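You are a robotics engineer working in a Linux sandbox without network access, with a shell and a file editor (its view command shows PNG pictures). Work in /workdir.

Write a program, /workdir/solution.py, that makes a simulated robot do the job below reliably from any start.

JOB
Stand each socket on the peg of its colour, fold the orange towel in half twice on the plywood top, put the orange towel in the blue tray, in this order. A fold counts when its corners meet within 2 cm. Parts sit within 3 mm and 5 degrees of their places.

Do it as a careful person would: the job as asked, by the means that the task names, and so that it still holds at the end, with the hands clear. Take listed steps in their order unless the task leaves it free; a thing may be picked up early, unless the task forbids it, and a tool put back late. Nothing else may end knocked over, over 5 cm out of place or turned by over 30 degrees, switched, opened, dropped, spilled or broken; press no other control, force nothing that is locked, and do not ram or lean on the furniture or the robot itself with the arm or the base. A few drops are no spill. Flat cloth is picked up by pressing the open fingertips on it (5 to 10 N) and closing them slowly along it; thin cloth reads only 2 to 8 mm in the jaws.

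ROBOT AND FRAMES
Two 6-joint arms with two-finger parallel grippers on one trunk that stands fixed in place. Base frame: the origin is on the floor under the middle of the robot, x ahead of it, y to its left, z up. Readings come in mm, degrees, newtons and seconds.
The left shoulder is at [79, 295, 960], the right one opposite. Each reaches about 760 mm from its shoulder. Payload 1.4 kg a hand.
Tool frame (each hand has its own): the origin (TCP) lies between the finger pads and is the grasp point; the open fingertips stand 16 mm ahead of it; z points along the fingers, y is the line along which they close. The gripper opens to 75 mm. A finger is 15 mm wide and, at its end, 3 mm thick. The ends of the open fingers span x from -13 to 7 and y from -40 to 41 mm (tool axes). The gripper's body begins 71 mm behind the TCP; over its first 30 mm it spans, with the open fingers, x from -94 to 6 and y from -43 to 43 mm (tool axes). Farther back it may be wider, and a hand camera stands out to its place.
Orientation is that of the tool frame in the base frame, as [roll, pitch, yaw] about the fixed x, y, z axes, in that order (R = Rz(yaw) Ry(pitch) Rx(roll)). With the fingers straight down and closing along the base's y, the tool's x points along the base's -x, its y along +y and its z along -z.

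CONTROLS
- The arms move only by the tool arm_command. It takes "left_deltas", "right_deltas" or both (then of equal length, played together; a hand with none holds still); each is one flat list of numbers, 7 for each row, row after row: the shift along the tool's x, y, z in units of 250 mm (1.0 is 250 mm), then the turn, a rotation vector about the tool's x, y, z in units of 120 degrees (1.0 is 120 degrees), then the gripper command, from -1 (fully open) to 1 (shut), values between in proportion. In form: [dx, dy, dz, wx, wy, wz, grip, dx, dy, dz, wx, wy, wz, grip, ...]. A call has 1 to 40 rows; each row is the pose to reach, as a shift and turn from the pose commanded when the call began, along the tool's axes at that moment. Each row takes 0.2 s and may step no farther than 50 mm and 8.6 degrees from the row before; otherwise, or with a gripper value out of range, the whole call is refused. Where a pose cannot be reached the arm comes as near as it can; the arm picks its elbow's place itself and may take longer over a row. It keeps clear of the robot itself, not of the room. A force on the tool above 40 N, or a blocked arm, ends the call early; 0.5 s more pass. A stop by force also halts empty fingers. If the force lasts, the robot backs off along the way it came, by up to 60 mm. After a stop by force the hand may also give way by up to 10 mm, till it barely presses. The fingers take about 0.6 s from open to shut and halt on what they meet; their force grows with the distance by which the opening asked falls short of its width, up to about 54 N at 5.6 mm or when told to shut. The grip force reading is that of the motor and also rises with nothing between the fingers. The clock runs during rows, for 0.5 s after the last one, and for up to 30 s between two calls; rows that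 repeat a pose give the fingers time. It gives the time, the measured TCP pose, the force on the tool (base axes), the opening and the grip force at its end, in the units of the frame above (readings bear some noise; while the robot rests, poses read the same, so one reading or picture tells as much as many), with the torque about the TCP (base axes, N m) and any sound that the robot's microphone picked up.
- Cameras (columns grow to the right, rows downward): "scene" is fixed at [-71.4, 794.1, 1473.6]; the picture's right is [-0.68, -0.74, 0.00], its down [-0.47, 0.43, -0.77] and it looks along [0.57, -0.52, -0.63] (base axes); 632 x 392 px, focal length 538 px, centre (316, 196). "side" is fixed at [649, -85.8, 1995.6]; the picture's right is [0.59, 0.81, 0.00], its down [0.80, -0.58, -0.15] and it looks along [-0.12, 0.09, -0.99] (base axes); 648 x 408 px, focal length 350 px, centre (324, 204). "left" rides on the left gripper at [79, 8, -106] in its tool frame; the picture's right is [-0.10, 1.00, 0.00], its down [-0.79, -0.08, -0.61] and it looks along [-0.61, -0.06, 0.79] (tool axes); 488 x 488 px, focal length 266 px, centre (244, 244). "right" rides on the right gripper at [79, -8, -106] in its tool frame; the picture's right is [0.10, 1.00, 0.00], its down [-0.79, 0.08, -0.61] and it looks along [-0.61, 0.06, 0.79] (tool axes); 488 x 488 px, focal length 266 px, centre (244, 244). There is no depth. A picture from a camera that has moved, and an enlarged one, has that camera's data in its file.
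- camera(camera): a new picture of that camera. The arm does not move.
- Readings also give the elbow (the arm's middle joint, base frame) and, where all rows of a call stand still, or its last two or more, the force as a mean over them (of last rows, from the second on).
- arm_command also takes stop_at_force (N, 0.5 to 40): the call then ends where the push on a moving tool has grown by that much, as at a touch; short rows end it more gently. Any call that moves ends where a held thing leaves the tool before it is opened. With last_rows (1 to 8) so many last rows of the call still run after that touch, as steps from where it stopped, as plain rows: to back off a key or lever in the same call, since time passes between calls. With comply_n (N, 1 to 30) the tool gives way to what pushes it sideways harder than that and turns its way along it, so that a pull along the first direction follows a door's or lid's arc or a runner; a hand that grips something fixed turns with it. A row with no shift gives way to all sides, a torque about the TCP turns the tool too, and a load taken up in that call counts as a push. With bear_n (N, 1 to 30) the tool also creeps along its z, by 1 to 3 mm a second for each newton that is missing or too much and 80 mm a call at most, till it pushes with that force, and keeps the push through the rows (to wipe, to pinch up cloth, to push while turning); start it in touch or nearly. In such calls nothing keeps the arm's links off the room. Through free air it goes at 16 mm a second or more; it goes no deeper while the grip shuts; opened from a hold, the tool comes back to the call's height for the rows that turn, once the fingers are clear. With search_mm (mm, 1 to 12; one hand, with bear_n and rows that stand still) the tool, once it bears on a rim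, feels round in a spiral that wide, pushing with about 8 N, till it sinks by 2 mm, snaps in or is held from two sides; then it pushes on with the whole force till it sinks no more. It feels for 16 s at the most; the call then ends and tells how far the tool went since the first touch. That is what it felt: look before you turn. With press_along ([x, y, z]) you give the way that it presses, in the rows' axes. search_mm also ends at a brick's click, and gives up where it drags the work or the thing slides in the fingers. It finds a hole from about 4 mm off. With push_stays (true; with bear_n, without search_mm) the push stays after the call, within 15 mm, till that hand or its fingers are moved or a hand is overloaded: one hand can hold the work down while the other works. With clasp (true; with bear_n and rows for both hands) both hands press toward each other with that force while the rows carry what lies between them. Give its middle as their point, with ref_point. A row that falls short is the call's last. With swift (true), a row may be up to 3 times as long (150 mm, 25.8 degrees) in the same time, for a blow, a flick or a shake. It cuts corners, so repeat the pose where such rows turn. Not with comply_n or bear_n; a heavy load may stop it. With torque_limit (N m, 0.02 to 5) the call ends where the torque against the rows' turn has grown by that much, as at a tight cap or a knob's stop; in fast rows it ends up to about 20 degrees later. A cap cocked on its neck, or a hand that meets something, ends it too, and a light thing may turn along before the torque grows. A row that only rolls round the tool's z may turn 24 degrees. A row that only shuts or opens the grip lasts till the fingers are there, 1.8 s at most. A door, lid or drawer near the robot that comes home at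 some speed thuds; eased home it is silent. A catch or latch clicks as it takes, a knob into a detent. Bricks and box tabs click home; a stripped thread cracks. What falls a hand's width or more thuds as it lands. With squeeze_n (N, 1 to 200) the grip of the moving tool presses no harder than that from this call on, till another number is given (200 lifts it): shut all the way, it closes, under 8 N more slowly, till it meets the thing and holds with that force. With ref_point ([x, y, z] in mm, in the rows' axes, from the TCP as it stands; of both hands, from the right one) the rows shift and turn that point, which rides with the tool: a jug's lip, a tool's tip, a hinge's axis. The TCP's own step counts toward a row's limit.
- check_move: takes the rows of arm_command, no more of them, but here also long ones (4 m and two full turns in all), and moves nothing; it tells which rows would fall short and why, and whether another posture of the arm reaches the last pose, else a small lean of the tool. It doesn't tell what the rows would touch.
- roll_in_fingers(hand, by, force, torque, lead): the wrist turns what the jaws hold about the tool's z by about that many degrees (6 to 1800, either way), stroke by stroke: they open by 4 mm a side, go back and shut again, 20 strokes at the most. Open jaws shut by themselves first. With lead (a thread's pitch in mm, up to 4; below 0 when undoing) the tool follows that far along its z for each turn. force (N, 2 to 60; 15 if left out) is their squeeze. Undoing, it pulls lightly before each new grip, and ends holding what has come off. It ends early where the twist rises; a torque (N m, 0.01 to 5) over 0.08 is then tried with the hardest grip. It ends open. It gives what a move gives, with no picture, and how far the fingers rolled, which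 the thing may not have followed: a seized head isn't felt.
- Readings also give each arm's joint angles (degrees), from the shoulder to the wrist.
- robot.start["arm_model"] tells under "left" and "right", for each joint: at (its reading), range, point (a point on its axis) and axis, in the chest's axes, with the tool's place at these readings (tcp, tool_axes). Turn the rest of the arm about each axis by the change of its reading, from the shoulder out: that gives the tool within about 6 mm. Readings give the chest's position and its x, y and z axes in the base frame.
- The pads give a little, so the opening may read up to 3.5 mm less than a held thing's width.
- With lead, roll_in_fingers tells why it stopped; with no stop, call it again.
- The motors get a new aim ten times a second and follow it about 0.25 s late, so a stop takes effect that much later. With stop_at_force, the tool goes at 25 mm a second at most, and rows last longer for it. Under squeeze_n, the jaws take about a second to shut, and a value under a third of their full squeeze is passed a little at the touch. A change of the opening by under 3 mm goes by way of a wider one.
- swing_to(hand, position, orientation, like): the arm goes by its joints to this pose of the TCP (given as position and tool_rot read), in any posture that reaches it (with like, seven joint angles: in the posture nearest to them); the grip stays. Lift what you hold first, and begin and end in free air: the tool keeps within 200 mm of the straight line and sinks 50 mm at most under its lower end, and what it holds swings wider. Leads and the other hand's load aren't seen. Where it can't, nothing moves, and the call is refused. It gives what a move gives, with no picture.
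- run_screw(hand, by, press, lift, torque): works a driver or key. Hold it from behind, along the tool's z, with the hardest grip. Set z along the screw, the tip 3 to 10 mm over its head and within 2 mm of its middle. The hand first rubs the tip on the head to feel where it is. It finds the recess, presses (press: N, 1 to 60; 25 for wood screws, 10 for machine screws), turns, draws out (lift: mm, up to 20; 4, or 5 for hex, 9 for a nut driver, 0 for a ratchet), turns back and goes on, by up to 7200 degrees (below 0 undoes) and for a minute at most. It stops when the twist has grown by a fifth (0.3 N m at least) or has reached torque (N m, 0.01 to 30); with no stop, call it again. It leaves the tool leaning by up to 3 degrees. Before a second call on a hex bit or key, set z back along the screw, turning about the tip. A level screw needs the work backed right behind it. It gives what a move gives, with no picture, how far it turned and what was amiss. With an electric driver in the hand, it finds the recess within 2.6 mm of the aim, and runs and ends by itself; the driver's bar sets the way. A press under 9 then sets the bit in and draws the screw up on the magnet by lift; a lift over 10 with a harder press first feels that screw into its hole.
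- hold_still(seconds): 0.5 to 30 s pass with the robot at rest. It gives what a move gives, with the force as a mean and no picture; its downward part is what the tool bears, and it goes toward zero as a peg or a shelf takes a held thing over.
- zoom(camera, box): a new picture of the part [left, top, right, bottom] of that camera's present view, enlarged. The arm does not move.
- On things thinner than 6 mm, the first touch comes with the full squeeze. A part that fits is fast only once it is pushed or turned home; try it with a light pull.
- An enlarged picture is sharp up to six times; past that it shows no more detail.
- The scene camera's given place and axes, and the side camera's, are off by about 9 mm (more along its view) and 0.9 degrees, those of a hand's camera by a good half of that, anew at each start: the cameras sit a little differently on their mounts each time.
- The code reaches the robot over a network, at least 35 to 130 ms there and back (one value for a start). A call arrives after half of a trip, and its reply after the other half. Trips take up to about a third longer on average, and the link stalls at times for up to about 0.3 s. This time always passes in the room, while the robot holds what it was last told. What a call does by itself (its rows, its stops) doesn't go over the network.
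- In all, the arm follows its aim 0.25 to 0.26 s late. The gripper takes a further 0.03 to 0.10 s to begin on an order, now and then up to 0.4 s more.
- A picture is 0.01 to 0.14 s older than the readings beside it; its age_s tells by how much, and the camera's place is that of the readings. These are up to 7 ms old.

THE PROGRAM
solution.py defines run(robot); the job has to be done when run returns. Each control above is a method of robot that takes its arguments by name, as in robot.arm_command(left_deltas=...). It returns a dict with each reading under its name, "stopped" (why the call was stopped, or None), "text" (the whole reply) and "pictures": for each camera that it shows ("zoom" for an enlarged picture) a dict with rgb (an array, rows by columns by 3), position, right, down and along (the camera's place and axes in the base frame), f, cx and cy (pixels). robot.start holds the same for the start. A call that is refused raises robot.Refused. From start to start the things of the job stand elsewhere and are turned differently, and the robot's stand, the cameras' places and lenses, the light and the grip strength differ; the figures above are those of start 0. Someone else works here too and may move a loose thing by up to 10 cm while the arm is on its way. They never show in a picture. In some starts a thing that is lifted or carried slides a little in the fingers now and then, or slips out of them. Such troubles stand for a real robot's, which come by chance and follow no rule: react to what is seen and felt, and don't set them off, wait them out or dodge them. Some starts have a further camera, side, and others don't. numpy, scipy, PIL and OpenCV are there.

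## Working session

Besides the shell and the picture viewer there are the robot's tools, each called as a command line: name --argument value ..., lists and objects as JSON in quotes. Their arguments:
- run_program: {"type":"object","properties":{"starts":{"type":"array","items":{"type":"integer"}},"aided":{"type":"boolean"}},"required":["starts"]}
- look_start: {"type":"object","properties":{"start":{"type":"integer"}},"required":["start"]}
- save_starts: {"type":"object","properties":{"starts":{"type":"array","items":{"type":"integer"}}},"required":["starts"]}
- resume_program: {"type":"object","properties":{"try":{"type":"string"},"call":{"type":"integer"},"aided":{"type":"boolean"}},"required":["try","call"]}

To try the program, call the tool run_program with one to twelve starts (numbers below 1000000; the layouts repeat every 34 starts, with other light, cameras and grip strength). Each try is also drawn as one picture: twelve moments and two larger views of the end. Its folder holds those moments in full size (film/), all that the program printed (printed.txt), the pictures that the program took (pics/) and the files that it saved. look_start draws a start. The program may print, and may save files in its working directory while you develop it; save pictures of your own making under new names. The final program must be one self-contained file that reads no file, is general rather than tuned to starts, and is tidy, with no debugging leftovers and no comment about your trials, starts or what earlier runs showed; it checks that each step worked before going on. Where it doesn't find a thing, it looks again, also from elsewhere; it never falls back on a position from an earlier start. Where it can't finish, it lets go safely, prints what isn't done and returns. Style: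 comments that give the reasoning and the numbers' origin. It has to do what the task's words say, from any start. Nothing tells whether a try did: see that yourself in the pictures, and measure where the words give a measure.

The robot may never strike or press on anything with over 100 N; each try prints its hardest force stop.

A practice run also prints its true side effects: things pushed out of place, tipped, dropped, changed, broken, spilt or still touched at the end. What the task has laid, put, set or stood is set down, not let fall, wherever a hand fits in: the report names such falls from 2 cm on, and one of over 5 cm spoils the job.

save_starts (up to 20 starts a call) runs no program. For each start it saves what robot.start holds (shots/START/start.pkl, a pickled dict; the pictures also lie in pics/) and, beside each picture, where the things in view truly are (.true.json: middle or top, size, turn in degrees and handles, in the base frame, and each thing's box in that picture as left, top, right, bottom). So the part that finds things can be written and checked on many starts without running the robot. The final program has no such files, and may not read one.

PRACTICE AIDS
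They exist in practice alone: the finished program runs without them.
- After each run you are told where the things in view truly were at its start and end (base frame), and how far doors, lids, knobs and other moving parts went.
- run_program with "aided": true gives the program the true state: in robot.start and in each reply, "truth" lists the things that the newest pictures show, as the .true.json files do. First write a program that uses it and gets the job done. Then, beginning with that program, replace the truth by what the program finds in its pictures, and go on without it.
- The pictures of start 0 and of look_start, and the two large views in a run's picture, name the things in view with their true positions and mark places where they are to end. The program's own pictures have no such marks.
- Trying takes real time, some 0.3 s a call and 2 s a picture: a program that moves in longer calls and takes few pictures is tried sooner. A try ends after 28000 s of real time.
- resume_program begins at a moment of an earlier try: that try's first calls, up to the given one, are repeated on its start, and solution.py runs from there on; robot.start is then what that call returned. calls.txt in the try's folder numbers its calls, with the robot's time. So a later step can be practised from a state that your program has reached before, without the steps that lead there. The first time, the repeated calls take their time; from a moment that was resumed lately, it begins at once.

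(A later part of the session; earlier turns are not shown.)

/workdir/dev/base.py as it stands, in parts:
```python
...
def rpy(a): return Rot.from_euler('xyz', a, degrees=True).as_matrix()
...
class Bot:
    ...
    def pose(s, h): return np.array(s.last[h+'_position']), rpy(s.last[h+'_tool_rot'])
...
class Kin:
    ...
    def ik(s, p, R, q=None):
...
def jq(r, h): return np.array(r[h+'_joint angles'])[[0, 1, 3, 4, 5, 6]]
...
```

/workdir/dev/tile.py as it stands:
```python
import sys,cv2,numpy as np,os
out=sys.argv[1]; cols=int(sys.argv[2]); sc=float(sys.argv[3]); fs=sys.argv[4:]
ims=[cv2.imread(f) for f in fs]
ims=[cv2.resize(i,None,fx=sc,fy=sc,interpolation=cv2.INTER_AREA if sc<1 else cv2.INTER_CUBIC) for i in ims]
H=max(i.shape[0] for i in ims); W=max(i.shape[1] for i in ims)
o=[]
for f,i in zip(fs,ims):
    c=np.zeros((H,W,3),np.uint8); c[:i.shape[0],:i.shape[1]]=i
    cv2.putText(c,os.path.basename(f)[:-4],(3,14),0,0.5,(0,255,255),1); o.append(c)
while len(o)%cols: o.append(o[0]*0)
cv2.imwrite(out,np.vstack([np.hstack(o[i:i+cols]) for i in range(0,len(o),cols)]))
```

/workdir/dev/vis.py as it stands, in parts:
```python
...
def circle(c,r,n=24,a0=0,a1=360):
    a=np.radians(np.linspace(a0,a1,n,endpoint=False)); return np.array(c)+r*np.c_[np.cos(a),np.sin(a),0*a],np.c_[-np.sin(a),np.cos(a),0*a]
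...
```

run_program --starts '[1,3,7,9,16,20]' --aided true

```text
start 1: the program ran to its end; ended at 55 s after 49 calls; force stops 0; side effects: none; picture: runs/005_start1/film.png
truly, at the start (base frame, mm): orange banded socket middle [438.0, 337.0, 754.0], turned -89.0 degrees; purple banded socket middle [406.0, 266.0, 754.0], turned 160.0 degrees; yellow banded socket middle [514.0, 394.0, 754.0], turned -169.0 degrees; green banded socket middle [535.0, 225.0, 754.0], turned -122.0 degrees; blue banded socket middle [474.0, 550.0, 754.0], turned 178.0 degrees; red banded socket middle [522.0, 310.0, 754.0], turned -94.0 degrees; white banded socket middle [530.0, 502.0, 754.0], turned -23.0 degrees; orange towel middle [580.0, 15.0, 736.0], its own corners [[400.0, 179.0, 736.0], [445.0, -188.0, 736.0], [760.0, -150.0, 736.0], [714.0, 217.0, 736.0]], 99% lying open; plywood top top [630.0, 30.0, 735.0], turned -90.0 degrees; blue tray top [576.0, -365.0, 739.0], turned -92.0 degrees
truly, at the end (base frame, mm): orange banded socket middle [438.0, 337.0, 754.0], turned -89.0 degrees; purple banded socket middle [406.0, 266.0, 754.0], turned 160.0 degrees; yellow banded socket middle [514.0, 394.0, 754.0], turned -169.0 degrees; green banded socket middle [535.0, 225.0, 754.0], turned -122.0 degrees; blue banded socket middle [474.0, 550.0, 754.0], turned 178.0 degrees; red banded socket middle [522.0, 310.0, 754.0], turned -94.0 degrees; white banded socket middle [530.0, 502.0, 754.0], turned -23.0 degrees; orange towel middle [580.0, 15.0, 736.0], its own corners [[400.0, 179.0, 736.0], [445.0, -188.0, 736.0], [760.0, -150.0, 736.0], [714.0, 217.0, 736.0]], 99% lying open; plywood top top [630.0, 30.0, 735.0], turned -90.0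 degrees; blue tray top [576.0, -365.0, 739.0], turned -92.0 degrees; blue tray middle [576.0, -365.0, 750.0], turned -92.0 degrees

start 3: the program ran to its end; ended at 52 s after 49 calls; force stops 0; side effects: none; picture: runs/005_start3/film.png
truly, at the start (base frame, mm): orange banded socket middle [325.0, 280.0, 754.0], turned -61.0 degrees; purple banded socket middle [420.0, 410.0, 754.0], turned 162.0 degrees; yellow banded socket middle [353.0, 348.0, 754.0], turned -1.0 degrees; green banded socket middle [430.0, 209.0, 754.0], turned -9.0 degrees; blue banded socket middle [347.0, 504.0, 754.0], turned 27.0 degrees; red banded socket middle [337.0, 167.0, 754.0], turned -95.0 degrees; white banded socket middle [443.0, 497.0, 754.0], turned 82.0 degrees; orange towel middle [480.0, -35.0, 736.0], its own corners [[300.0, 129.0, 736.0], [345.0, -238.0, 736.0], [660.0, -200.0, 736.0], [614.0, 167.0, 736.0]], 99% lying open; plywood top top [530.0, -20.0, 735.0], turned -90.0 degrees; blue tray top [501.0, -416.0, 739.0], turned -107.0 degrees
truly, at the end (base frame, mm): orange banded socket middle [325.0, 280.0, 754.0], turned -61.0 degrees; purple banded socket middle [420.0, 410.0, 754.0], turned 162.0 degrees; yellow banded socket middle [353.0, 348.0, 754.0], turned -1.0 degrees; green banded socket middle [430.0, 209.0, 754.0], turned -9.0 degrees; blue banded socket middle [347.0, 504.0, 754.0], turned 27.0 degrees; red banded socket middle [337.0, 167.0, 754.0], turned -95.0 degrees; white banded socket middle [443.0, 497.0, 754.0], turned 82.0 degrees; orange towel middle [480.0, -35.0, 736.0], its own corners [[300.0, 129.0, 736.0], [345.0, -238.0, 736.0], [660.0, -200.0, 736.0], [614.0, 167.0, 736.0]], 99% lying open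; plywood top top [530.0, -20.0, 735.0], turned -90.0 degrees; blue tray top [501.0, -416.0, 739.0], turned -107.0 degrees; blue tray middle [501.0, -416.0, 750.0], turned -107.0 degrees; socket set leaflet middle [684.0, 385.0, 868.0], turned -90.0 degrees

start 7: the program ran to its end; ended at 54 s after 49 calls; force stops 0; side effects: none; picture: runs/005_start7/film.png
truly, at the start (base frame, mm): orange banded socket middle [367.0, 231.0, 754.0], turned -172.0 degrees; purple banded socket middle [397.0, 293.0, 754.0], turned -173.0 degrees; yellow banded socket middle [439.0, 382.0, 754.0], turned 86.0 degrees; green banded socket middle [494.0, 340.0, 754.0], turned -60.0 degrees; blue banded socket middle [416.0, 119.0, 754.0], turned -133.0 degrees; red banded socket middle [466.0, 200.0, 754.0], turned -31.0 degrees; white banded socket middle [499.0, 432.0, 754.0], turned 178.0 degrees; orange towel middle [530.0, -135.0, 736.0], its own corners [[350.0, 29.0, 736.0], [395.0, -338.0, 736.0], [710.0, -300.0, 736.0], [664.0, 68.0, 736.0]], 99% lying open; plywood top top [580.0, -120.0, 735.0], turned -90.0 degrees; blue tray top [545.0, -523.0, 739.0], turned -106.0 degrees; socket set leaflet middle [691.0, 292.0, 868.0], turned -91.0 degrees
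truly, at the end (base frame, mm): orange banded socket middle [367.0, 231.0, 754.0], turned -172.0 degrees; purple banded socket middle [397.0, 293.0, 754.0], turned -173.0 degrees; yellow banded socket middle [439.0, 382.0, 754.0], turned 86.0 degrees; green banded socket middle [494.0, 340.0, 754.0], turned -60.0 degrees; blue banded socket middle [416.0, 119.0, 754.0], turned -133.0 degrees; red banded socket middle [466.0, 200.0, 754.0], turned -31.0 degrees; white banded socket middle [499.0, 432.0, 754.0], turned 178.0 degrees; orange towel middle [530.0, -135.0, 736.0], its own corners [[350.0, 29.0, 736.0], [395.0, -338.0, 736.0], [710.0, -300.0, 736.0], [664.0, 68.0, 736.0]], 99% lying open; plywood top top [580.0, -120.0, 735.0], turned -90.0 degrees; blue tray top [545.0, -523.0, 739.0], turned -106.0 degrees; blue tray middle [545.0, -523.0, 750.0], turned -106.0 degrees; socket set leaflet middle [691.0, 292.0, 868.0], turned -91.0 degrees

start 9: the program ran to its end; ended at 54 s after 49 calls; force stops 0; side effects: none; picture: runs/005_start9/film.png
truly, at the start (base frame, mm): orange banded socket middle [365.0, 467.0, 754.0], turned 93.0 degrees; purple banded socket middle [314.0, 493.0, 754.0], turned -8.0 degrees; yellow banded socket middle [301.0, 263.0, 754.0], turned 93.0 degrees; green banded socket middle [419.0, 459.0, 754.0], turned 21.0 degrees; blue banded socket middle [416.0, 274.0, 754.0], turned 31.0 degrees; red banded socket middle [313.0, 361.0, 754.0], turned 26.0 degrees; white banded socket middle [350.0, 581.0, 754.0], turned -56.0 degrees; orange towel middle [480.0, 65.0, 736.0], its own corners [[300.0, 229.0, 736.0], [345.0, -138.0, 736.0], [660.0, -100.0, 736.0], [614.0, 267.0, 736.0]], 99% lying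 open; plywood top top [530.0, 80.0, 735.0], turned -90.0 degrees; blue tray top [501.0, -339.0, 739.0], turned -64.0 degrees; socket set leaflet middle [684.0, 485.0, 868.0], turned -90.0 degrees
truly, at the end (base frame, mm): orange banded socket middle [365.0, 467.0, 754.0], turned 93.0 degrees; purple banded socket middle [314.0, 493.0, 754.0], turned -8.0 degrees; yellow banded socket middle [301.0, 263.0, 754.0], turned 93.0 degrees; green banded socket middle [419.0, 459.0, 754.0], turned 21.0 degrees; blue banded socket middle [416.0, 274.0, 754.0], turned 31.0 degrees; red banded socket middle [313.0, 361.0, 754.0], turned 26.0 degrees; white banded socket middle [350.0, 581.0, 754.0], turned -56.0 degrees; orange towel middle [480.0, 65.0, 736.0], its own corners [[300.0, 229.0, 736.0], [345.0, -138.0, 736.0], [660.0, -100.0, 736.0], [614.0, 267.0, 736.0]], 99% lying open; plywood top top [530.0, 80.0, 735.0], turned -90.0 degrees; blue tray top [501.0, -339.0, 739.0], turned -64.0 degrees; blue tray middle [501.0, -339.0, 750.0], turned -64.0 degrees; socket set leaflet middle [684.0, 485.0, 868.0], turned -90.0 degrees

start 16: the program ran to its end; ended at 54 s after 49 calls; force stops 0; side effects: none; picture: runs/005_start16/film.png
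truly, at the start (base frame, mm): orange banded socket middle [403.0, 542.0, 754.0], turned 162.0 degrees; purple banded socket middle [349.0, 279.0, 754.0], turned -16.0 degrees; yellow banded socket middle [431.0, 261.0, 754.0], turned -140.0 degrees; green banded socket middle [397.0, 182.0, 754.0], turned -163.0 degrees; blue banded socket middle [371.0, 365.0, 754.0], turned -144.0 degrees; red banded socket middle [426.0, 435.0, 754.0], turned -36.0 degrees; white banded socket middle [471.0, 511.0, 754.0], turned -59.0 degrees; orange towel middle [480.0, -35.0, 736.0], its own corners [[300.0, 129.0, 736.0], [345.0, -238.0, 736.0], [660.0, -200.0, 736.0], [614.0, 167.0, 736.0]], 99% lying open; plywood top top [530.0, -20.0, 735.0], turned -90.0 degrees; blue tray top [516.0, -402.0, 739.0], turned -79.0 degrees
truly, at the end (base frame, mm): orange banded socket middle [403.0, 542.0, 754.0], turned 162.0 degrees; purple banded socket middle [349.0, 279.0, 754.0], turned -16.0 degrees; yellow banded socket middle [431.0, 261.0, 754.0], turned -140.0 degrees; green banded socket middle [397.0, 182.0, 754.0], turned -163.0 degrees; blue banded socket middle [371.0, 365.0, 754.0], turned -144.0 degrees; red banded socket middle [426.0, 435.0, 754.0], turned -36.0 degrees; white banded socket middle [471.0, 511.0, 754.0], turned -59.0 degrees; orange towel middle [480.0, -35.0, 736.0], its own corners [[300.0, 129.0, 736.0], [345.0, -238.0, 736.0], [660.0, -200.0, 736.0], [614.0, 167.0, 736.0]], 99% lying open; plywood top top [530.0, -20.0, 735.0], turned -90.0 degrees; blue tray top [516.0, -402.0, 739.0], turned -79.0 degrees; blue tray middle [516.0, -402.0, 750.0], turned -79.0 degrees; socket set leaflet middle [653.0, 383.0, 868.0], turned -91.0 degrees

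start 20: the program ran to its end; ended at 51 s after 49 calls; force stops 0; side effects: none; picture: runs/005_start20/film.png
truly, at the start (base frame, mm): orange banded socket middle [276.0, 151.0, 754.0], turned -7.0 degrees; purple banded socket middle [359.0, 266.0, 754.0], turned 20.0 degrees; yellow banded socket middle [256.0, 216.0, 754.0], turned -163.0 degrees; green banded socket middle [484.0, 496.0, 754.0], turned -32.0 degrees; blue banded socket middle [330.0, 210.0, 754.0], turned -117.0 degrees; red banded socket middle [339.0, 362.0, 754.0], turned 150.0 degrees; white banded socket middle [276.0, 372.0, 754.0], turned 169.0 degrees; orange towel middle [430.0, -35.0, 736.0], its own corners [[250.0, 129.0, 736.0], [295.0, -238.0, 736.0], [610.0, -200.0, 736.0], [564.0, 167.0, 736.0]], 99% lying open; plywood top top [480.0, -20.0, 735.0], turned -90.0 degrees; blue tray top [484.0, -432.0, 739.0], turned -82.0 degrees; socket set leaflet middle [634.0, 385.0, 868.0], turned -90.0 degrees; blue tray middle [484.0, -432.0, 750.0], turned -82.0 degrees
truly, at the end (base frame, mm): orange banded socket middle [276.0, 151.0, 754.0], turned -7.0 degrees; purple banded socket middle [359.0, 266.0, 754.0], turned 20.0 degrees; yellow banded socket middle [256.0, 216.0, 754.0], turned -163.0 degrees; green banded socket middle [484.0, 496.0, 754.0], turned -32.0 degrees; blue banded socket middle [330.0, 210.0, 754.0], turned -117.0 degrees; red banded socket middle [339.0, 362.0, 754.0], turned 150.0 degrees; white banded socket middle [276.0, 372.0, 754.0], turned 169.0 degrees; orange towel middle [430.0, -35.0, 736.0], its own corners [[250.0, 129.0, 736.0], [295.0, -238.0, 736.0], [610.0, -200.0, 736.0], [564.0, 167.0, 736.0]], 99%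 lying open; plywood top top [480.0, -20.0, 735.0], turned -90.0 degrees; blue tray top [484.0, -432.0, 739.0], turned -82.0 degrees; blue tray middle [484.0, -432.0, 750.0], turned -82.0 degrees; socket set leaflet middle [634.0, 385.0, 868.0], turned -90.0 degrees
```

```bash
cd /workdir; ls runs; P=$(ls -d runs/*_start9)/pics; python3 dev/tile.py view/a.png 8 0.48 $(ls $P/*.png | grep -v 000_ | head -23)
```

```text
003_start0
004_start0
005_start1
005_start16
005_start20
005_start3
005_start7
005_start9
```

View /workdir/view/a.png

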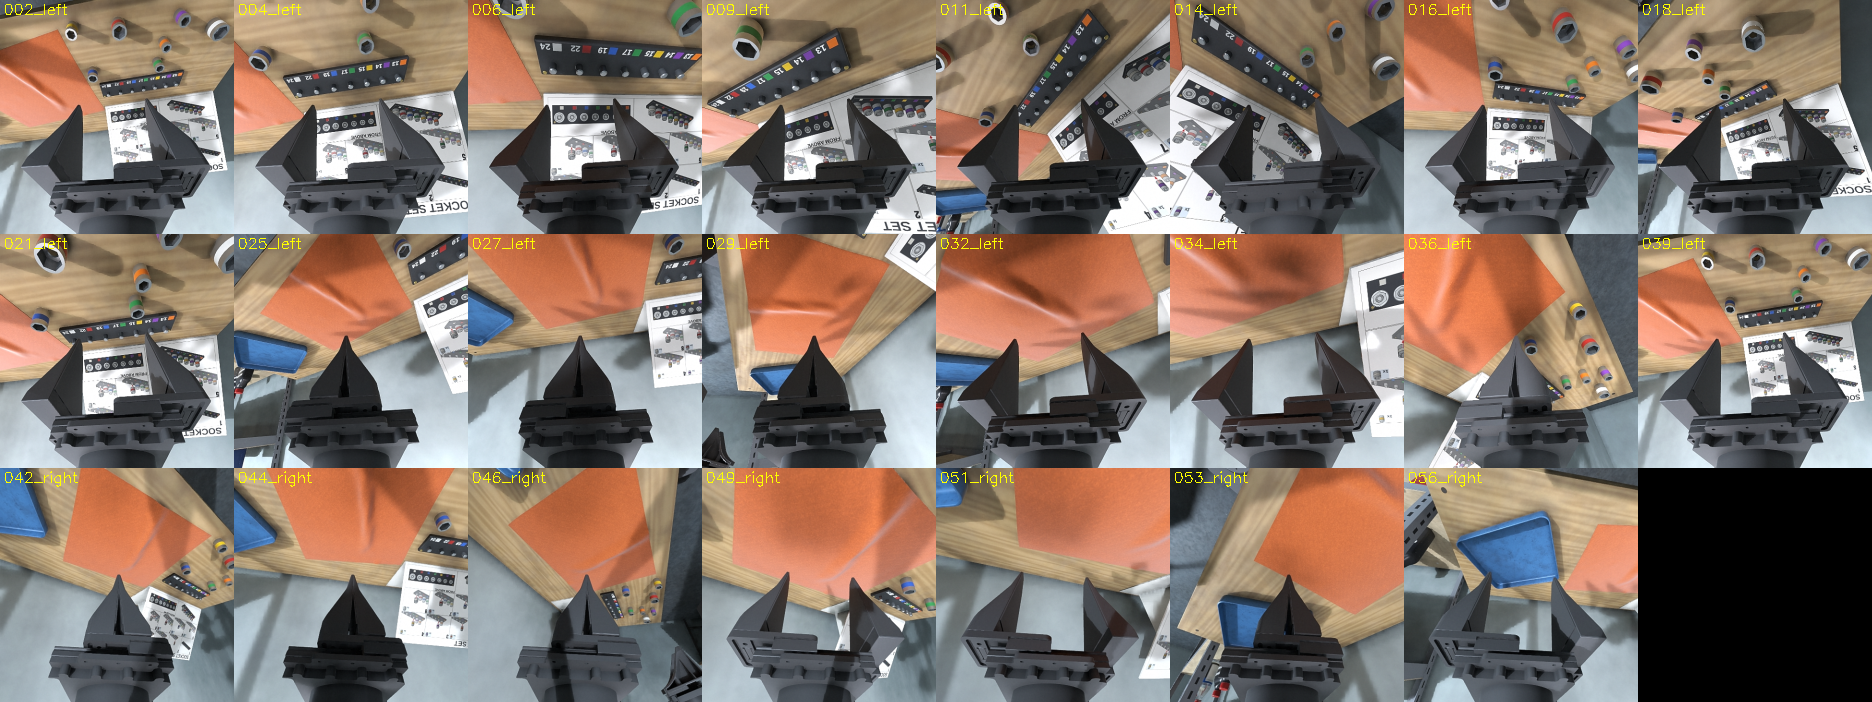

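```bash
mkdir -p /workdir/src; cd /workdir/dev; cat > c1.py <<'E'
from vis import *
import glob
for d in sorted(glob.glob('../runs/005_*')):
    n=int(d.split('start')[1]); s=pickle.load(open(f'../shots/{n}/start.pkl','rb'))
    L=pickle.load(open(d+'/log.pkl','rb'))
    for h in ('left','right'):
        K=Kin(s,h); E=[];S=[]; qp=K.at; cp=None
        for t,r,c in L:
            if t=='move '+h:
                q=K.ik(np.array(r[h+'_position']),rpy(r[h+'_tool_rot']),jq(r,h)+.1)[0]; qc=K.ik(*c[h],q)[0]
                if cp is not None:
                    qb=K.ik(c[h][0]*.85+cp[0]*.15,c[h][1]@Rot.from_rotvec(.15*Rot.from_matrix(c[h][1].T@cp[1]).as_rotvec()).as_matrix(),q)[0]
                    E.append(qc-q);S.append(np.sign(qc-qb)*(abs(qc-qb)>1.2))
                cp=c[h]
        E=np.array(E);S=np.array(S)
        up=np.array([np.median(E[S[:,j]>0,j]) if (S[:,j]>0).any() else np.nan for j in range(6)]); dn=np.array([np.median(E[S[:,j]<0,j]) if (S[:,j]<0).any() else np.nan for j in range(6)])
        H=np.concatenate([cv2.cvtColor(cv2.GaussianBlur(r['pictures'][h]['rgb'].astype(np.float32)/255,(0,0),1),cv2.COLOR_RGB2HSV)[:200].reshape(-1,3) for t,r,c in L if t=='cam' and h in r['pictures']])
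        H=H[(H[:,1]>.25)&(H[:,2]>.3)]
        print(n,h,'band',(up-dn)/2,'mid',(up+dn)/2,'hue',(np.histogram(H[:,0],np.arange(10,48,2))[0]*100/len(H)).round().astype(int))
E
python3 c1.py
```

```text
1 left band [0.2  0.93 0.57 0.52 0.39 0.41] mid [ 0.    0.05 -0.39  0.14  0.11  0.  ] hue [ 0  0  8 24  5  0  0  0  0  0  9 33 15  1  0  0  0  0]
1 right band [0.15 0.7  0.42 0.75 0.43 0.52] mid [-0.07  0.13 -0.07 -0.09 -0.13 -0.03] hue [ 0  1  8 27 23  0  0  0  0  0  0  1  5 15 10  1  0  0]
16 left band [0.18 0.79 0.41 0.59 0.49 0.26] mid [-0.08  0.09 -0.32 -0.01 -0.07 -0.03] hue [ 0  0  2 12 23  2  0  0  0  0  0  0  1 10 22 18  5  0]
16 right band [0.32 0.76 0.7  0.66 0.54 0.55] mid [-0.06 -0.08 -0.03 -0.    0.01 -0.05] hue [ 0  0  2 20 36  0  0  0  0  0  0  0  7 15  7  0  0  0]
20 left band [0.2  0.79 0.63 0.61 0.57 0.39] mid [ 0.14 -0.04 -0.23  0.19  0.06  0.08] hue [ 0  0  0  9 27  0  0  0  0  0  0  4 26 27  3  0  0  0]
20 right band [0.13 0.95 0.83 0.84 0.53 0.27] mid [ 0.11  0.08 -0.03 -0.2  -0.01  0.07] hue [ 0  0  0  5 32 19  0  0  0  0  0  0  0  0  5 13 13  2]
3 left band [0.23 0.72 0.7  0.78 0.49 0.51] mid [ 0.    0.06 -0.23 -0.13  0.1   0.01] hue [ 0  0  3 17 17  0  0  0  0  0  0  9 30 20  1  0  0  0]
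3 right band [0.2  0.87 0.91 0.78 0.66 0.44] mid [-0.02 -0.05 -0.04 -0.05 -0.01  0.01] hue [ 0  1  7 36 15  0  0  0  0  0  5 16 10  1  0  0  0  0]
7 left band [0.25 1.15 0.88 0.58 0.48 0.52] mid [ 0.02 -0.1  -0.2   0.42 -0.02 -0.02] hue [ 0  0  0 13 22  0  0  0  0  0  0  2 20 32  7  0  0  0]
7 right band [0.22 0.68 0.49 0.86 0.45 0.37] mid [-0.09 -0.06 -0.   -0.12  0.05 -0.05] hue [ 0  0  1 11 45  3  0  0  0  0  0  0  0  4 16 12  1  0]
9 left band [0.02 0.75 0.48 0.75 0.6  0.47] mid [-0.16  0.09 -0.24  0.16 -0.12 -0.16] hue [ 0  1  4 17 14  0  0  0  0  0  3 19 30  9  0  0  0  0]
9 right band [0.3  1.07 0.83 0.56 0.69 0.77] mid [-0.01  0.01 -0.36  0.27  0.07 -0.05] hue [ 0  1  4 17 34  1  0  0  0  0  0  1 12 18  5  0  0  0]
```

```bash
cd /workdir/src; cat > a_head.py <<'E'
"""Stand seven sockets on their pegs, fold a towel twice and lay it in a tray."""
import cv2
import numpy as np
from scipy.optimize import least_squares
from scipy.spatial.transform import Rotation

TABLE = 735.0
COLOURS = ("orange", "purple", "yellow", "green", "blue", "red", "white")
HUE = {"orange": (22, 8, .62), "purple": (280, 28, .33), "yellow": (46, 9, .62),
       "green": (125, 40, .3), "blue": (223, 20, .33), "red": (2, 10, .55)}
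RADIUS = np.array([10.5, 10.5, 11.0, 11.5, 13.0, 14.7, 16.0])
HEIGHT = 38.0
BAND = (17.5, 29.0)
RAIL_TOP = TABLE + 10
PEG_TOP = RAIL_TOP + 16
PEG_Y = np.array([109.2, 74.2, 37.8, 0.0, -39.2, -79.8, -121.8])
LABEL_FROM_PEG = np.array([-31.0, 8.15])
LABEL_HALF = 6.15

X, Y, Z = np.eye(3)


class Trouble(Exception):
    """A step cannot be finished."""


def unit(v):
    return v / (np.linalg.norm(v, axis=-1, keepdims=True) + 1e-12)


def length(v):
    return np.linalg.norm(v, axis=-1)


def turn(vector):
    """Rotation matrix of a rotation vector in degrees."""
    return cv2.Rodrigues(np.radians(np.asarray(vector, float)))[0]


def turn_vector(matrix):
    return Rotation.from_matrix(matrix).as_rotvec(degrees=True)


def bearing(v):
    return np.degrees(np.arctan2(v[1], v[0]))


def wrap(angle, period=360):
    return (angle + period / 2) % period - period / 2


def at_height(point, z):
    return np.array([point[0], point[1], z], float)


def hand_axes(heading, lean, roll=0):
    """Tool axes: fingers down, leaning forward along `heading`, rolled about themselves."""
    return turn(heading * Z) @ turn((180 - lean) * Y) @ turn(roll * Z)


E
cat > c_view.py <<'E'
# ---------------------------------------------------------------- pictures

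class View:
    """A picture together with the place and axes of its camera."""

    def __init__(self, picture, arm=None):
        self.rgb = cv2.GaussianBlur(picture["rgb"].astype(np.float32), (0, 0), 0.7)
        self.hsv = cv2.cvtColor(self.rgb / 255, cv2.COLOR_RGB2HSV)
        self.f = picture["f"]
        self.centre = np.array([picture["cx"], picture["cy"]]) - 0.5   # of pixel middles
        self.size = np.array(self.rgb.shape[1::-1])
        self.place = np.array(picture["position"], float)
        self.axes = np.array([picture[k] for k in ("right", "down", "along")], float).T
        self.arm = arm
        if arm:
            self.joints, self.way = arm.joints.copy(), arm.way.copy()
            self.update()

    def update(self):
        """Place a hand camera by the arm's present calibration."""
        self.place, self.axes = self.arm.camera(self.joints, self.way)

    def project(self, points, pose=None):
        place, axes = pose or (self.place, self.axes)
        local = (np.asarray(points) - place) @ axes
        return local[..., :2] / np.maximum(local[..., 2:], 1) * self.f + self.centre

    def ray(self, pixels):
        flat = (np.asarray(pixels, float) - self.centre) / self.f
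        return np.concatenate([flat, np.ones(flat.shape[:-1] + (1,))], -1) @ self.axes.T

    def cast(self, pixels, z):
        """Where the pixels' rays meet the level z."""
        ray = self.ray(pixels)
        return self.place + ray * (z - self.place[2]) / np.minimum(ray[..., 2:], -1e-3)

    def shows(self, pixels, margin=2):
        return ((pixels > margin) & (pixels < self.size - 1 - margin)).all(-1)

    def sample(self, image, pixels, how=cv2.INTER_LINEAR):
        grid = pixels.reshape(len(pixels), -1, 2).astype(np.float32)
        found = cv2.remap(image, grid, None, how, borderMode=cv2.BORDER_REPLICATE)
        return found.reshape(pixels.shape[:-1] + image.shape[2:])

    def likeness(self, colour):
        """From 0 to 1 for each pixel: how well it matches a band's or label's colour."""
        hue, saturation, value = cv2.split(self.hsv)
        if colour == "white":
            return np.clip((.3 - saturation) / .08, 0, 1) * np.clip((value - .3) / .1, 0, 1)
        middle, spread, least = HUE[colour]
        return (np.clip(2.5 - 2 * np.abs(wrap(hue - middle)) / spread, 0, 1)
                * np.clip(.5 + (saturation - least) / .12, 0, 1) * np.clip((value - .1) / .06, 0, 1))

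    def edges(self, points, along, outward, tint, reach):
        """Find a model's edges to a fraction of a pixel.

        Across each projected edge point, look within `reach` pixels for the steepest
        outward fall of the colour `tint`. Gives pixels, their normals, and which count.
        """
        pixels = self.project(points)
        tangent = unit(self.project(points + .05 * along) - pixels)
        normal = tangent[:, ::-1] * [1, -1]
        normal *= np.sign(((self.project(points + .05 * outward) - pixels) * normal).sum(1))[:, None]
        steps = np.arange(-reach - .5, reach + .51, .25)
        line = pixels[:, None] + steps[:, None] * normal[:, None]
        profile = sum(self.sample(self.rgb, line + side * tangent[:, None], cv2.INTER_CUBIC)
                      for side in (-1, 0, 1)) / 3
        profile = (profile * np.broadcast_to(tint, points.shape)[:, None]).sum(2)
        fall, steps = profile[:, :-4] - profile[:, 4:], steps[2:-2]
        peak = np.argmax(fall * np.exp(-.3 * (steps / reach) ** 2), 1)
        height = fall[np.arange(len(peak)), peak]
        weight = np.clip(fall - .6 * height[:, None], 0, None) * (abs(steps - steps[peak, None]) < 2) + 1e-9
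        offset = (weight * steps).sum(1) / weight.sum(1)
        good = (height > 4) & (peak > 0) & (peak < len(steps) - 1) & self.shows(pixels, reach)
        return pixels + offset[:, None] * normal, normal, good


def robust_fit(residuals, start, prior, scale, rounds=4):
    """Gauss-Newton that gives outliers little say; `prior(x)` is in standard deviations."""
    x = np.array(start, float)
    for _ in range(rounds):
        weight = 1 / (1 + (residuals(x) / scale) ** 2) / scale

        def weighted(v):
            return np.r_[residuals(v) * weight, prior(v)]
        now = weighted(x)
        slope = np.array([(weighted(x + 1e-3 * e) - now) / 1e-3 for e in np.eye(len(x))]).T
        x -= np.linalg.lstsq(slope, now, rcond=None)[0]
    return x


# ---------------------------------------------------------------- the rail

class Rail:
    """The peg rail, given by its middle peg's x and y and its turn."""

    def __init__(self, pose):
        self.pose = np.array(pose, float)
        self.axes = turn(pose[2] * Z)
        self.pegs = at_height(pose, RAIL_TOP) + np.outer(PEG_Y, self.axes[:, 1])
        self.labels = self.pegs + self.axes[:, :2] @ LABEL_FROM_PEG


def label_spots(view):
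    """Patches of a label's colour and about its size, with black around them."""
    spots = []
    value = view.hsv[..., 2]
    for index, colour in enumerate(COLOURS[:-1]):       # white is too like the numerals
        count, patches, stats, middles = cv2.connectedComponentsWithStats(
            (view.likeness(colour) > .5).astype(np.uint8))
        for k in np.flatnonzero(stats[1:count, 4] >= 6) + 1:
            here, right, down = view.cast(middles[k] + [[0, 0], [1, 0], [0, 1]], RAIL_TOP)
            area = stats[k, 4] * length(np.cross(right - here, down - here))
            if 50 < area < 400:
                patch = (patches == k).astype(np.uint8)
                around = cv2.dilate(patch, np.ones((7, 7))) > cv2.dilate(patch, np.ones((3, 3)))
                if np.median(value[around]) < .85 * np.median(value[patch > 0]):
                    spots.append((index, here))
    return spots


def label_middle(view, guess, axes):
    """The pixel at the middle of the square label near `guess`, or None if it is hidden."""
    sides = [(sign * axes[:, k], axes[:, 1 - k]) for k in (0, 1) for sign in (1, -1)]
    outward, along = (np.repeat([side[k] for side in sides], 5, 0) for k in (0, 1))
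    outline = LABEL_HALF * (outward + along * np.tile(np.linspace(-.6, .6, 5), 4)[:, None])
    per_mm = view.f / length(guess - view.place)
    fit = np.zeros(3)                                   # shift in x and y, and growth by blur

    def model(v):
        return guess + v * [1, 1, 0] + outline + v[2] * outward
    for reach in (3, 1.5):
        tint = unit(view.sample(view.rgb, view.project([guess + fit * [1, 1, 0]]))[0])
        found, normal, good = view.edges(model(fit), along, outward, tint, max(2, reach * per_mm))

        def misfit(v):
            return ((view.project(model(v)) - found) * normal).sum(1) * good
        fit = robust_fit(misfit, fit, lambda v: v / [5, 5, .4], reach * per_mm / 3)
    agree = (good & (abs(misfit(fit)) < max(.6, .5 * per_mm))).reshape(4, 5).sum(1)
    if agree.min() >= 2 and agree.sum() >= 14 and abs(fit[2]) < 1.2:
        return view.project(guess + fit * [1, 1, 0])
    return None


def find_labels(view, near=None):
    """The rail's labels as {colour index: pixel}; empty if fewer than three are seen.

    Two patches fix a row; the row that most patches fit, at the true scale, is the
    rail. The leaflet prints the same row smaller, and with no wood in front of it.
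    """
    spots = label_spots(view)
    if near:
        spots = [(k, p) for k, p in spots if length(p - near.labels[k]) < 20]
    best, best_score = None, 2
    for i, first in spots:
        for j, second in spots:
            step = (first - second) / (PEG_Y[i] - PEG_Y[j] + 1e-9)
            if j <= i or not .78 < length(step) < 1.25:
                continue
            row = first + np.outer(PEG_Y - PEG_Y[i], step)
            matched = {k: p for k, p in spots if length(p - row[k]) < 5}
            score = len(matched) - 4 * abs(length(step) - 1)
            if score > best_score and (near or np.median(
                    view.sample(view.hsv, view.project(row + 32 * np.cross(Z, step)))[:, 1]) > .25):
                best, best_score = (row, matched, unit(step)), score
    if best is None:
        return {}
    row, matched, along = best
    axes = np.array([np.cross(along, Z), along, Z]).T
    found = {k: label_middle(view, matched.get(k, row[k]), axes) for k in range(len(COLOURS))}
    found = {k: pixel for k, pixel in found.items() if pixel is not None}
    return found if len(found) >= 3 else {}


def rail_from(view, labels):
    """The rail that puts its labels where this view shows them."""
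    points = view.cast(list(labels.values()), RAIL_TOP)
    along, middle = np.polyfit(PEG_Y[list(labels)], points[:, :2], 1)
    yaw = bearing(along) - 90
    return Rail([*(middle - turn(yaw * Z)[:2, :2] @ LABEL_FROM_PEG), yaw])


# ---------------------------------------------------------------- sockets in pictures

# A socket's flank mirrors the wood, so only its flat end and its band show well. Blue
# less 0.4 red is near zero on wood, towel and dark things, and high on bare steel.
STEEL = np.array([-.4, 0, 1], np.float32)


def spokes(view, foot, axis, angles):
    """Unit vectors round a socket's axis; angle 0 faces the camera."""
    sight = view.place - foot
    facing = unit(sight - (sight * axis).sum(-1, keepdims=True) * axis)
    a = np.radians(angles)[:, None]
    return np.cos(a) * facing[..., None, :] + np.sin(a) * np.cross(axis, facing)[..., None, :]


def flank(view, foot, axis, radius, heights):
    """Pixels on the near side of one or many sockets, at these heights over the foot."""
    around = radius * spokes(view, foot, axis, np.linspace(-50, 50, 7))
    return view.project(np.concatenate(
        [(foot + h * axis)[..., None, :] + around for h in heights], -2))


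def ring_scores(view, middle, half, radii):
    """How much each place round `middle` looks like a steel disc's centre, per radius.

    The picture is laid out on the level of `middle` at 1 mm a cell, where the end of a
    standing socket is a true circle. Gives the cells' places and scores up to 1.
    """
    pad = 19
    xs, ys = (middle[k] + np.arange(-half[k] - pad, half[k] + pad + 1.) for k in (0, 1))
    cells = np.stack(np.meshgrid(xs, ys, [middle[2]]), -1)[:, :, 0]
    pixels = view.project(cells)
    steel = view.sample(view.rgb @ STEEL, pixels)
    inner = np.s_[pad:-pad, pad:-pad]
    size, centre = steel[inner].shape[::-1], (np.array(steel.shape[::-1]) - 1) / 2
    angles = np.linspace(0, 2 * np.pi, 20, endpoint=False)
    scores = []
    for radius in radii:
        falls = [cv2.getRectSubPix(steel, size, tuple(centre + (radius - 1) * way))
                 - cv2.getRectSubPix(steel, size, tuple(centre + (radius + 1.3) * way))
                 for way in np.c_[np.cos(angles), np.sin(angles)]]
        scores.append(np.clip(np.array(falls) / 16, -1, 1).mean(0))
    return cells[inner], np.array(scores) * view.shows(pixels[inner])


def fit_socket(view, index, foot, axis, slack):
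    """Fit a socket's end and band to the picture's edges.

    `slack` is how far off the guess may be: mm in x, y and z, degrees about x, y and z.
    Gives the foot, the axis and the share of the edges that agree.
    """
    radius, pivot = RADIUS[index], foot + 28 * axis
    per_mm = view.f / length(pivot - view.place)
    whole = spokes(view, foot, axis, np.arange(0, 360, 10))
    near = spokes(view, foot, axis, np.arange(-70, 71, 10))
    band, steel = (np.median(view.sample(view.rgb, flank(view, foot, axis, radius, h)), 0)
                   for h in ((21, 26), (12, 34)))
    parts = [(near, BAND[0], -axis, unit(band - steel)), (near, BAND[1], axis, unit(band - steel))]
    for height, out in ((HEIGHT, axis), (0, -axis)):
        if unit(view.place - foot - height * axis) @ out > .12:
            parts.append((whole, height, whole, STEEL))
    points = np.vstack([foot + h * axis + radius * ring for ring, h, _, _ in parts]) - pivot
    along = np.vstack([np.cross(axis, part[0]) for part in parts])
    outward, tint = (np.vstack([np.broadcast_to(part[k], part[0].shape) for part in parts])
                     for k in (2, 3))

    def model(v):
        return pivot + v[:3] + points @ turn(v[3:]).T
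    fit = np.zeros(6)
    for reach in (2, 1.2, .8):
        found, normal, good = view.edges(model(fit), along, outward, tint, max(1.75, reach * per_mm))

        def misfit(v):
            return ((view.project(model(v)) - found) * normal).sum(1) * good
        fit = robust_fit(misfit, fit, lambda v: v / slack, max(.5, reach * per_mm / 3))
    agree = np.mean(good & (abs(misfit(fit)) < max(.7, .35 * per_mm)))
    axis = turn(fit[3:]) @ axis
    return pivot + fit[:3] - 28 * axis, axis, agree


def standing_sockets(view, middle, half):
    """Sockets that stand on the table within `half` of `middle`: {colour index: (foot, score)}."""
    radii = np.array([10.5, 11.5, 13, 14.6, 16])
    cells, scores = ring_scores(view, at_height(middle, TABLE + HEIGHT), half, radii)
    score = scores.max(0).astype(np.float32)
    peaks = (score > .6) & (score == cv2.dilate(score, np.ones((19, 19))))
    likeness = [view.likeness(colour) for colour in COLOURS]
    found = {}
    for row, column in zip(*np.nonzero(peaks)):
        foot, radius = at_height(cells[row, column], TABLE), radii[scores[:, row, column].argmax()]
        band, steel = (flank(view, foot, Z, radius, h) for h in ((22, 25), (10,)))
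        match = np.array([view.sample(like, band).mean() - .7 * view.sample(like, steel).mean()
                          for like in likeness]) * (abs(RADIUS - radius) < 2.3)
        index = int(match.argmax())
        merit = score[row, column] * match[index]
        if match[index] > .4 and view.shows(band).all() and merit > found.get(index, (0, 0))[1]:
            found[index] = foot, merit
    return found


E
cd ../dev; cat > lib.py <<'E'
import glob,pickle,json,os
exec(''.join(open(f).read() for f in sorted(glob.glob('/workdir/src/[a-y]_*.py'))))
np.set_printoptions(precision=2,suppress=True,linewidth=200)
def truth(n):
    th={}
    for f in glob.glob(f'/workdir/shots/{n%34}/pics/*.true.json'):
        for t in json.load(open(f))['things']: th[t['name']]=t
    return th
def tile(ims,cols,fn='/workdir/view/a.png',sc=1):
    ims=[cv2.resize(i,None,fx=sc,fy=sc,interpolation=cv2.INTER_AREA if sc<1 else cv2.INTER_CUBIC) for i in ims]
    H=max(i.shape[0] for i in ims); W=max(i.shape[1] for i in ims)
    ims=[np.pad(i,((0,H-i.shape[0]),(0,W-i.shape[1]),(0,0))) for i in ims]
    while len(ims)%cols: ims.append(ims[0]*0)
    cv2.imwrite(fn,np.vstack([np.hstack(ims[i:i+cols]) for i in range(0,len(ims),cols)]))
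def bgr(v): return np.ascontiguousarray(v.rgb[:,:,::-1].astype(np.uint8))
def dot(im,u,c=(0,255,0),r=1):
    for p in np.reshape(u,(-1,2)):
        if np.abs(p).max()<5000: cv2.circle(im,(int(round(p[0])),int(round(p[1]))),r,c,-1)
def oldviews(d):
    out=[]
    for t,r,c in pickle.load(open(d+'/log.pkl','rb')):
        if t.startswith('move'): last=r; cmd=c
        elif t in('cam','zoom'):
            for k,p in r['pictures'].items():
                if k!='zoom': h=k
                v=View(p); v.reading=last; v.cmd=cmd; v.hand=h; v.zoom=k=='zoom'; out.append(v)
    return out
E
cat > t1.py <<'E'
from lib import *
import time
for d in ['../runs/004_start0']+sorted(glob.glob('../runs/005_*')):
    n=int(d.split('start')[1]); th=truth(n); T=np.array(th['plywood top']['top']); o=[]
    for v in [v for v in oldviews(d) if not v.zoom][:9]:
        t=time.time(); L=find_labels(v); t1=time.time()
        S=standing_sockets(v,T+[-130,340,0],(170,300))
        bad=[COLOURS[k] for k,(f,s) in S.items() if min(range(7),key=lambda j:length(f[:2]-th[COLOURS[j]+' banded socket']['centre'][:2]))!=k]
        o.append(f"{len(L)}/{len(S)}{bad or ''}")
    print(n,o,round(t1-t,2),round(time.time()-t1,2))
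E
python3 t1.py
```

```text
0 ['5/1', '6/0', '3/0', '7/0', '4/0', '4/1', '4/1', '6/2', '4/3'] 0.03 0.08
1 ['3/7', '0/4', '0/0', '0/1', '0/4', '0/3', '6/4', '0/5', '0/5'] 0.04 0.08
16 ['3/6', '4/4', '0/1', '6/1', "0/3['white']", '4/3', '5/3', '4/5', '5/5'] 0.03 0.07
20 ['4/5', '5/2', '5/0', '4/0', "0/3['white']", '3/2', '7/4', '4/4', '4/3'] 0.04 0.08
3 ['4/7', '5/2', '4/0', '6/0', '5/3', '5/2', '6/5', '4/5', "6/5['white']"] 0.04 0.07
7 ['0/5', '5/2', '3/1', '6/2', '4/3', '6/3', '5/4', '4/7', "6/7['white']"] 0.04 0.07
9 ['6/6', '5/2', '6/1', '0/1', '0/1', '4/3', '7/5', '0/5', '6/4'] 0.04 0.07
```

```bash
cd /workdir/dev; cat > t2.py <<'E'
from lib import *
ims=[]
for d,ks in (('../runs/005_start1',(0,1,2,3)),('../runs/005_start16',(0,2)),('../runs/005_start9',(3,7))):
    V=oldviews(d)
    for k in ks:
        v=V[k]; im=bgr(v); sp=label_spots(v)
        for i,p in sp: dot(im,v.project(p),(255,255,255),2)
        print([(i,*np.round(p[:2]).astype(int).tolist()) for i,p in sp])
        ims.append(im[:300])
tile(ims,4)
E
python3 t2.py
```

```text
[(0, 523, 482), (1, 524, 451), (1, 654, 408), (3, 529, 384), (4, 433, 540), (4, 531, 348), (4, 660, 335)]
[(0, 552, 486), (1, 554, 453), (1, 685, 408), (2, 493, 392), (2, 556, 418), (3, 557, 382), (3, 689, 357), (4, 559, 344), (4, 690, 330), (5, 561, 305)]
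[(0, 686, 434), (1, 555, 446), (2, 556, 412), (3, 558, 377), (3, 691, 359), (4, 559, 340), (4, 692, 332), (4, 691, 562), (5, 561, 301), (5, 695, 303)]
[(0, 563, 486), (0, 700, 423), (1, 565, 453), (1, 735, 611), (1, 702, 398), (2, 567, 418), (2, 757, 581), (3, 569, 380), (3, 707, 343), (4, 571, 341), (4, 702, 545), (4, 711, 315), (5, 573, 299)]
[(0, 426, 543), (0, 483, 427), (1, 479, 393), (1, 594, 322), (2, 474, 357), (3, 471, 320), (3, 586, 269), (4, 366, 362), (4, 466, 282), (4, 583, 242), (5, 431, 429), (5, 461, 243)]
[(0, 493, 450), (1, 487, 415), (2, 423, 269), (2, 483, 377), (3, 478, 338), (3, 597, 299), (3, 667, 569), (4, 474, 299), (4, 593, 269), (4, 648, 534), (5, 469, 258)]
[(0, 472, 531), (0, 744, 674), (0, 639, 454), (1, 474, 496), (1, 681, 655), (1, 641, 427), (2, 476, 460), (2, 708, 622), (3, 478, 422), (3, 653, 608), (3, 647, 367), (4, 481, 381), (4, 640, 586), (4, 651, 334), (5, 484, 338)]
[(0, 478, 534), (1, 481, 498), (1, 655, 425), (2, 483, 462), (3, 486, 423), (3, 671, 599), (3, 661, 366), (4, 490, 382), (4, 657, 580), (4, 665, 336)]
```

View /workdir/view/a.png

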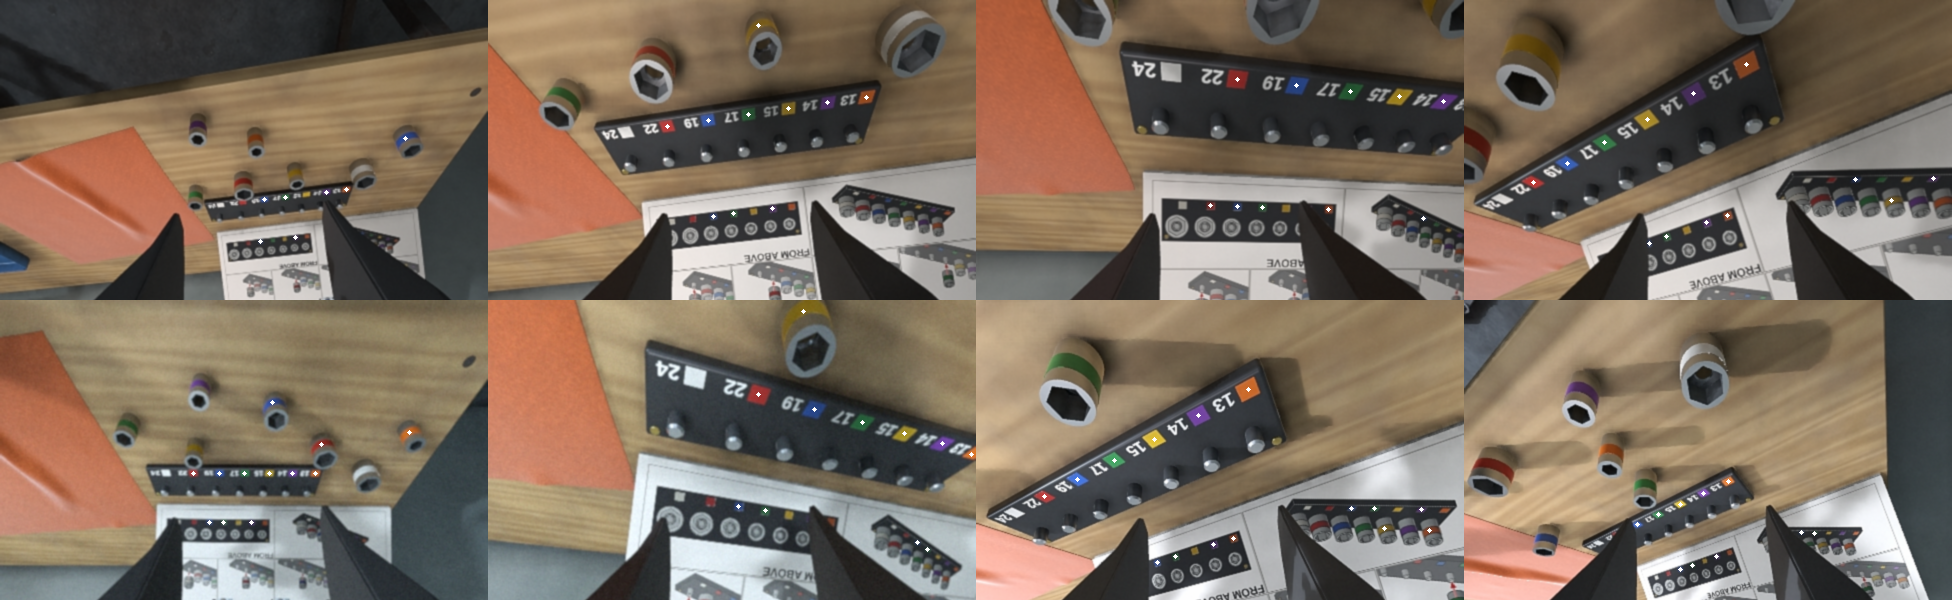

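```bash
cd /workdir/dev; cat > ed.py <<'E'
def sub(f,*pairs):
    f=f if '/' in f else '/workdir/src/'+f
    s=open(f).read()
    for a,b in zip(pairs[::2],pairs[1::2]):
        assert s.count(a)==1,(s.count(a),a)
        s=s.replace(a,b)
    open(f,'w').write(s)
E
python3 - <<'E'
from ed import sub
sub('c_view.py',"""    fit = np.zeros(3)                                   # shift in x and y, and growth by blur

    def model(v):
        return guess + v * [1, 1, 0] + outline + v[2] * outward
""","""    fit = np.zeros(5)                   # shift in x and y; growth and shear by blur and camera error

    def model(v):
        return guess + at_height(v, 0) + outline @ [[1 + v[2], v[4], 0], [v[4], 1 + v[3], 0], Z]
""","view.project([guess + fit * [1, 1, 0]]))[0])","view.project([guess + at_height(fit, 0)]))[0])",
"v / [5, 5, .4]","v / [5, 5, .1, .1, .05]",
"""abs(fit[2]) < 1.2:
        return view.project(guess + fit * [1, 1, 0])""","""abs(fit[2:4]).max() < .27:
        return view.project(guess + at_height(fit, 0))""")
E
python3 t1.py
```

```text
0 ['6/1', '7/0', '7/0', '7/0', '7/0', '6/1', '5/1', '6/2', '4/3'] 0.04 0.07
1 ['7/7', '7/4', '6/0', '7/1', '6/4', '7/3', '6/4', '4/5', '7/5'] 0.04 0.07
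16 ['4/6', '6/4', '6/1', '6/1', "5/3['white']", '7/3', '6/3', '3/5', '6/5'] 0.04 0.07
20 ['4/5', '7/2', '6/0', '7/0', "6/3['white']", '7/2', '7/4', '3/4', '4/3'] 0.04 0.07
3 ['4/7', '6/2', '6/0', '6/0', '6/3', '7/2', '6/5', '4/5', "6/5['white']"] 0.04 0.07
7 ['3/5', '5/2', '5/1', '6/2', '5/3', '7/3', '7/4', '4/7', "6/7['white']"] 0.04 0.07
9 ['6/6', '7/2', '6/1', '6/1', '6/1', '7/3', '7/5', '5/5', '6/4'] 0.04 0.07
```

```bash
cd /workdir/dev; cat > f1.py <<'E'
from lib import *
def tips(v):
    warm=cv2.resize(v.rgb[...,0]-v.rgb[...,2],None,fx=4,fy=4,interpolation=cv2.INTER_CUBIC); out=[]
    for s in (-1,1):
        u=v.project(v.p+v.R@[0,39*s,16]); x0,y0=((u+.5)*4-[90,90]).astype(int); w=warm[y0:y0+180,x0:x0+180]
        bg=np.percentile(w,70)
        if bg<35: return
        n,lab,st,_=cv2.connectedComponentsWithStats((w<bg*.5).astype(np.uint8))
        if n<2: return
        k=1+st[1:,4].argmax(); ys,xs=np.nonzero(lab==k)
        if ys.min()<3 or ys.max()<179 or (ys<ys.min()+40).sum()>1750 or (ys<ys.min()+40).sum()<1100: return
        m=ys<ys.min()+8; out.append((np.array([xs[m].mean()+x0,ys.min()+y0])+.5)/4-.5)
    return np.array(out)
D=[];ims=[]
for n in range(34):
    s=pickle.load(open(f'../shots/{n}/start.pkl','rb'))
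    for h in ('left','right'):
        v=View(s['pictures'][h]); v.p=np.array(s[h+'_position']); v.R=Rotation.from_euler('xyz',s[h+'_tool_rot'],degrees=True).as_matrix()
        if n<3: print(h,v.R.T@(v.place-v.p),(v.R.T@v.axes).T.ravel())
        t=tips(v)
        if t is None: continue
        f=lambda d:(v.project([v.p+v.R@(np.array([0,39*s,16])+d) for s in(-1,1)])-t).ravel()
        r=least_squares(f,np.zeros(3)); D.append(np.r_[r.x,r.fun[1]]); im=bgr(v); dot(im,t,r=0); ims.append(im[180:260,145:345])
D=np.array(D); print(len(D),'mean',D.mean(0),'med',np.median(D,0),'sd',D.std(0)); tile(ims[:6],3,sc=3)
E
python3 f1.py
```

```text
left [  80.      7.48 -105.72] [-0.1   1.   -0.   -0.79 -0.08 -0.61 -0.61 -0.06  0.79]
right [  79.49   -8.33 -106.86] [ 0.1   1.   -0.   -0.79  0.08 -0.61 -0.61  0.06  0.79]
left [  79.36    7.9  -105.8 ] [-0.1   1.    0.   -0.79 -0.08 -0.61 -0.61 -0.06  0.79]
right [  79.88   -7.48 -106.59] [ 0.1   1.    0.   -0.79  0.08 -0.61 -0.61  0.06  0.79]
left [  79.8     7.84 -105.84] [-0.1   1.   -0.   -0.79 -0.08 -0.61 -0.61 -0.06  0.79]
right [  80.     -7.61 -106.56] [ 0.1   1.   -0.   -0.79  0.08 -0.61 -0.61  0.06  0.79]
36 mean [ 6.09  0.17 -1.51 -0.07] med [ 6.63  0.45 -2.28 -0.1 ] sd [5.51 2.61 5.57 0.53]
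```

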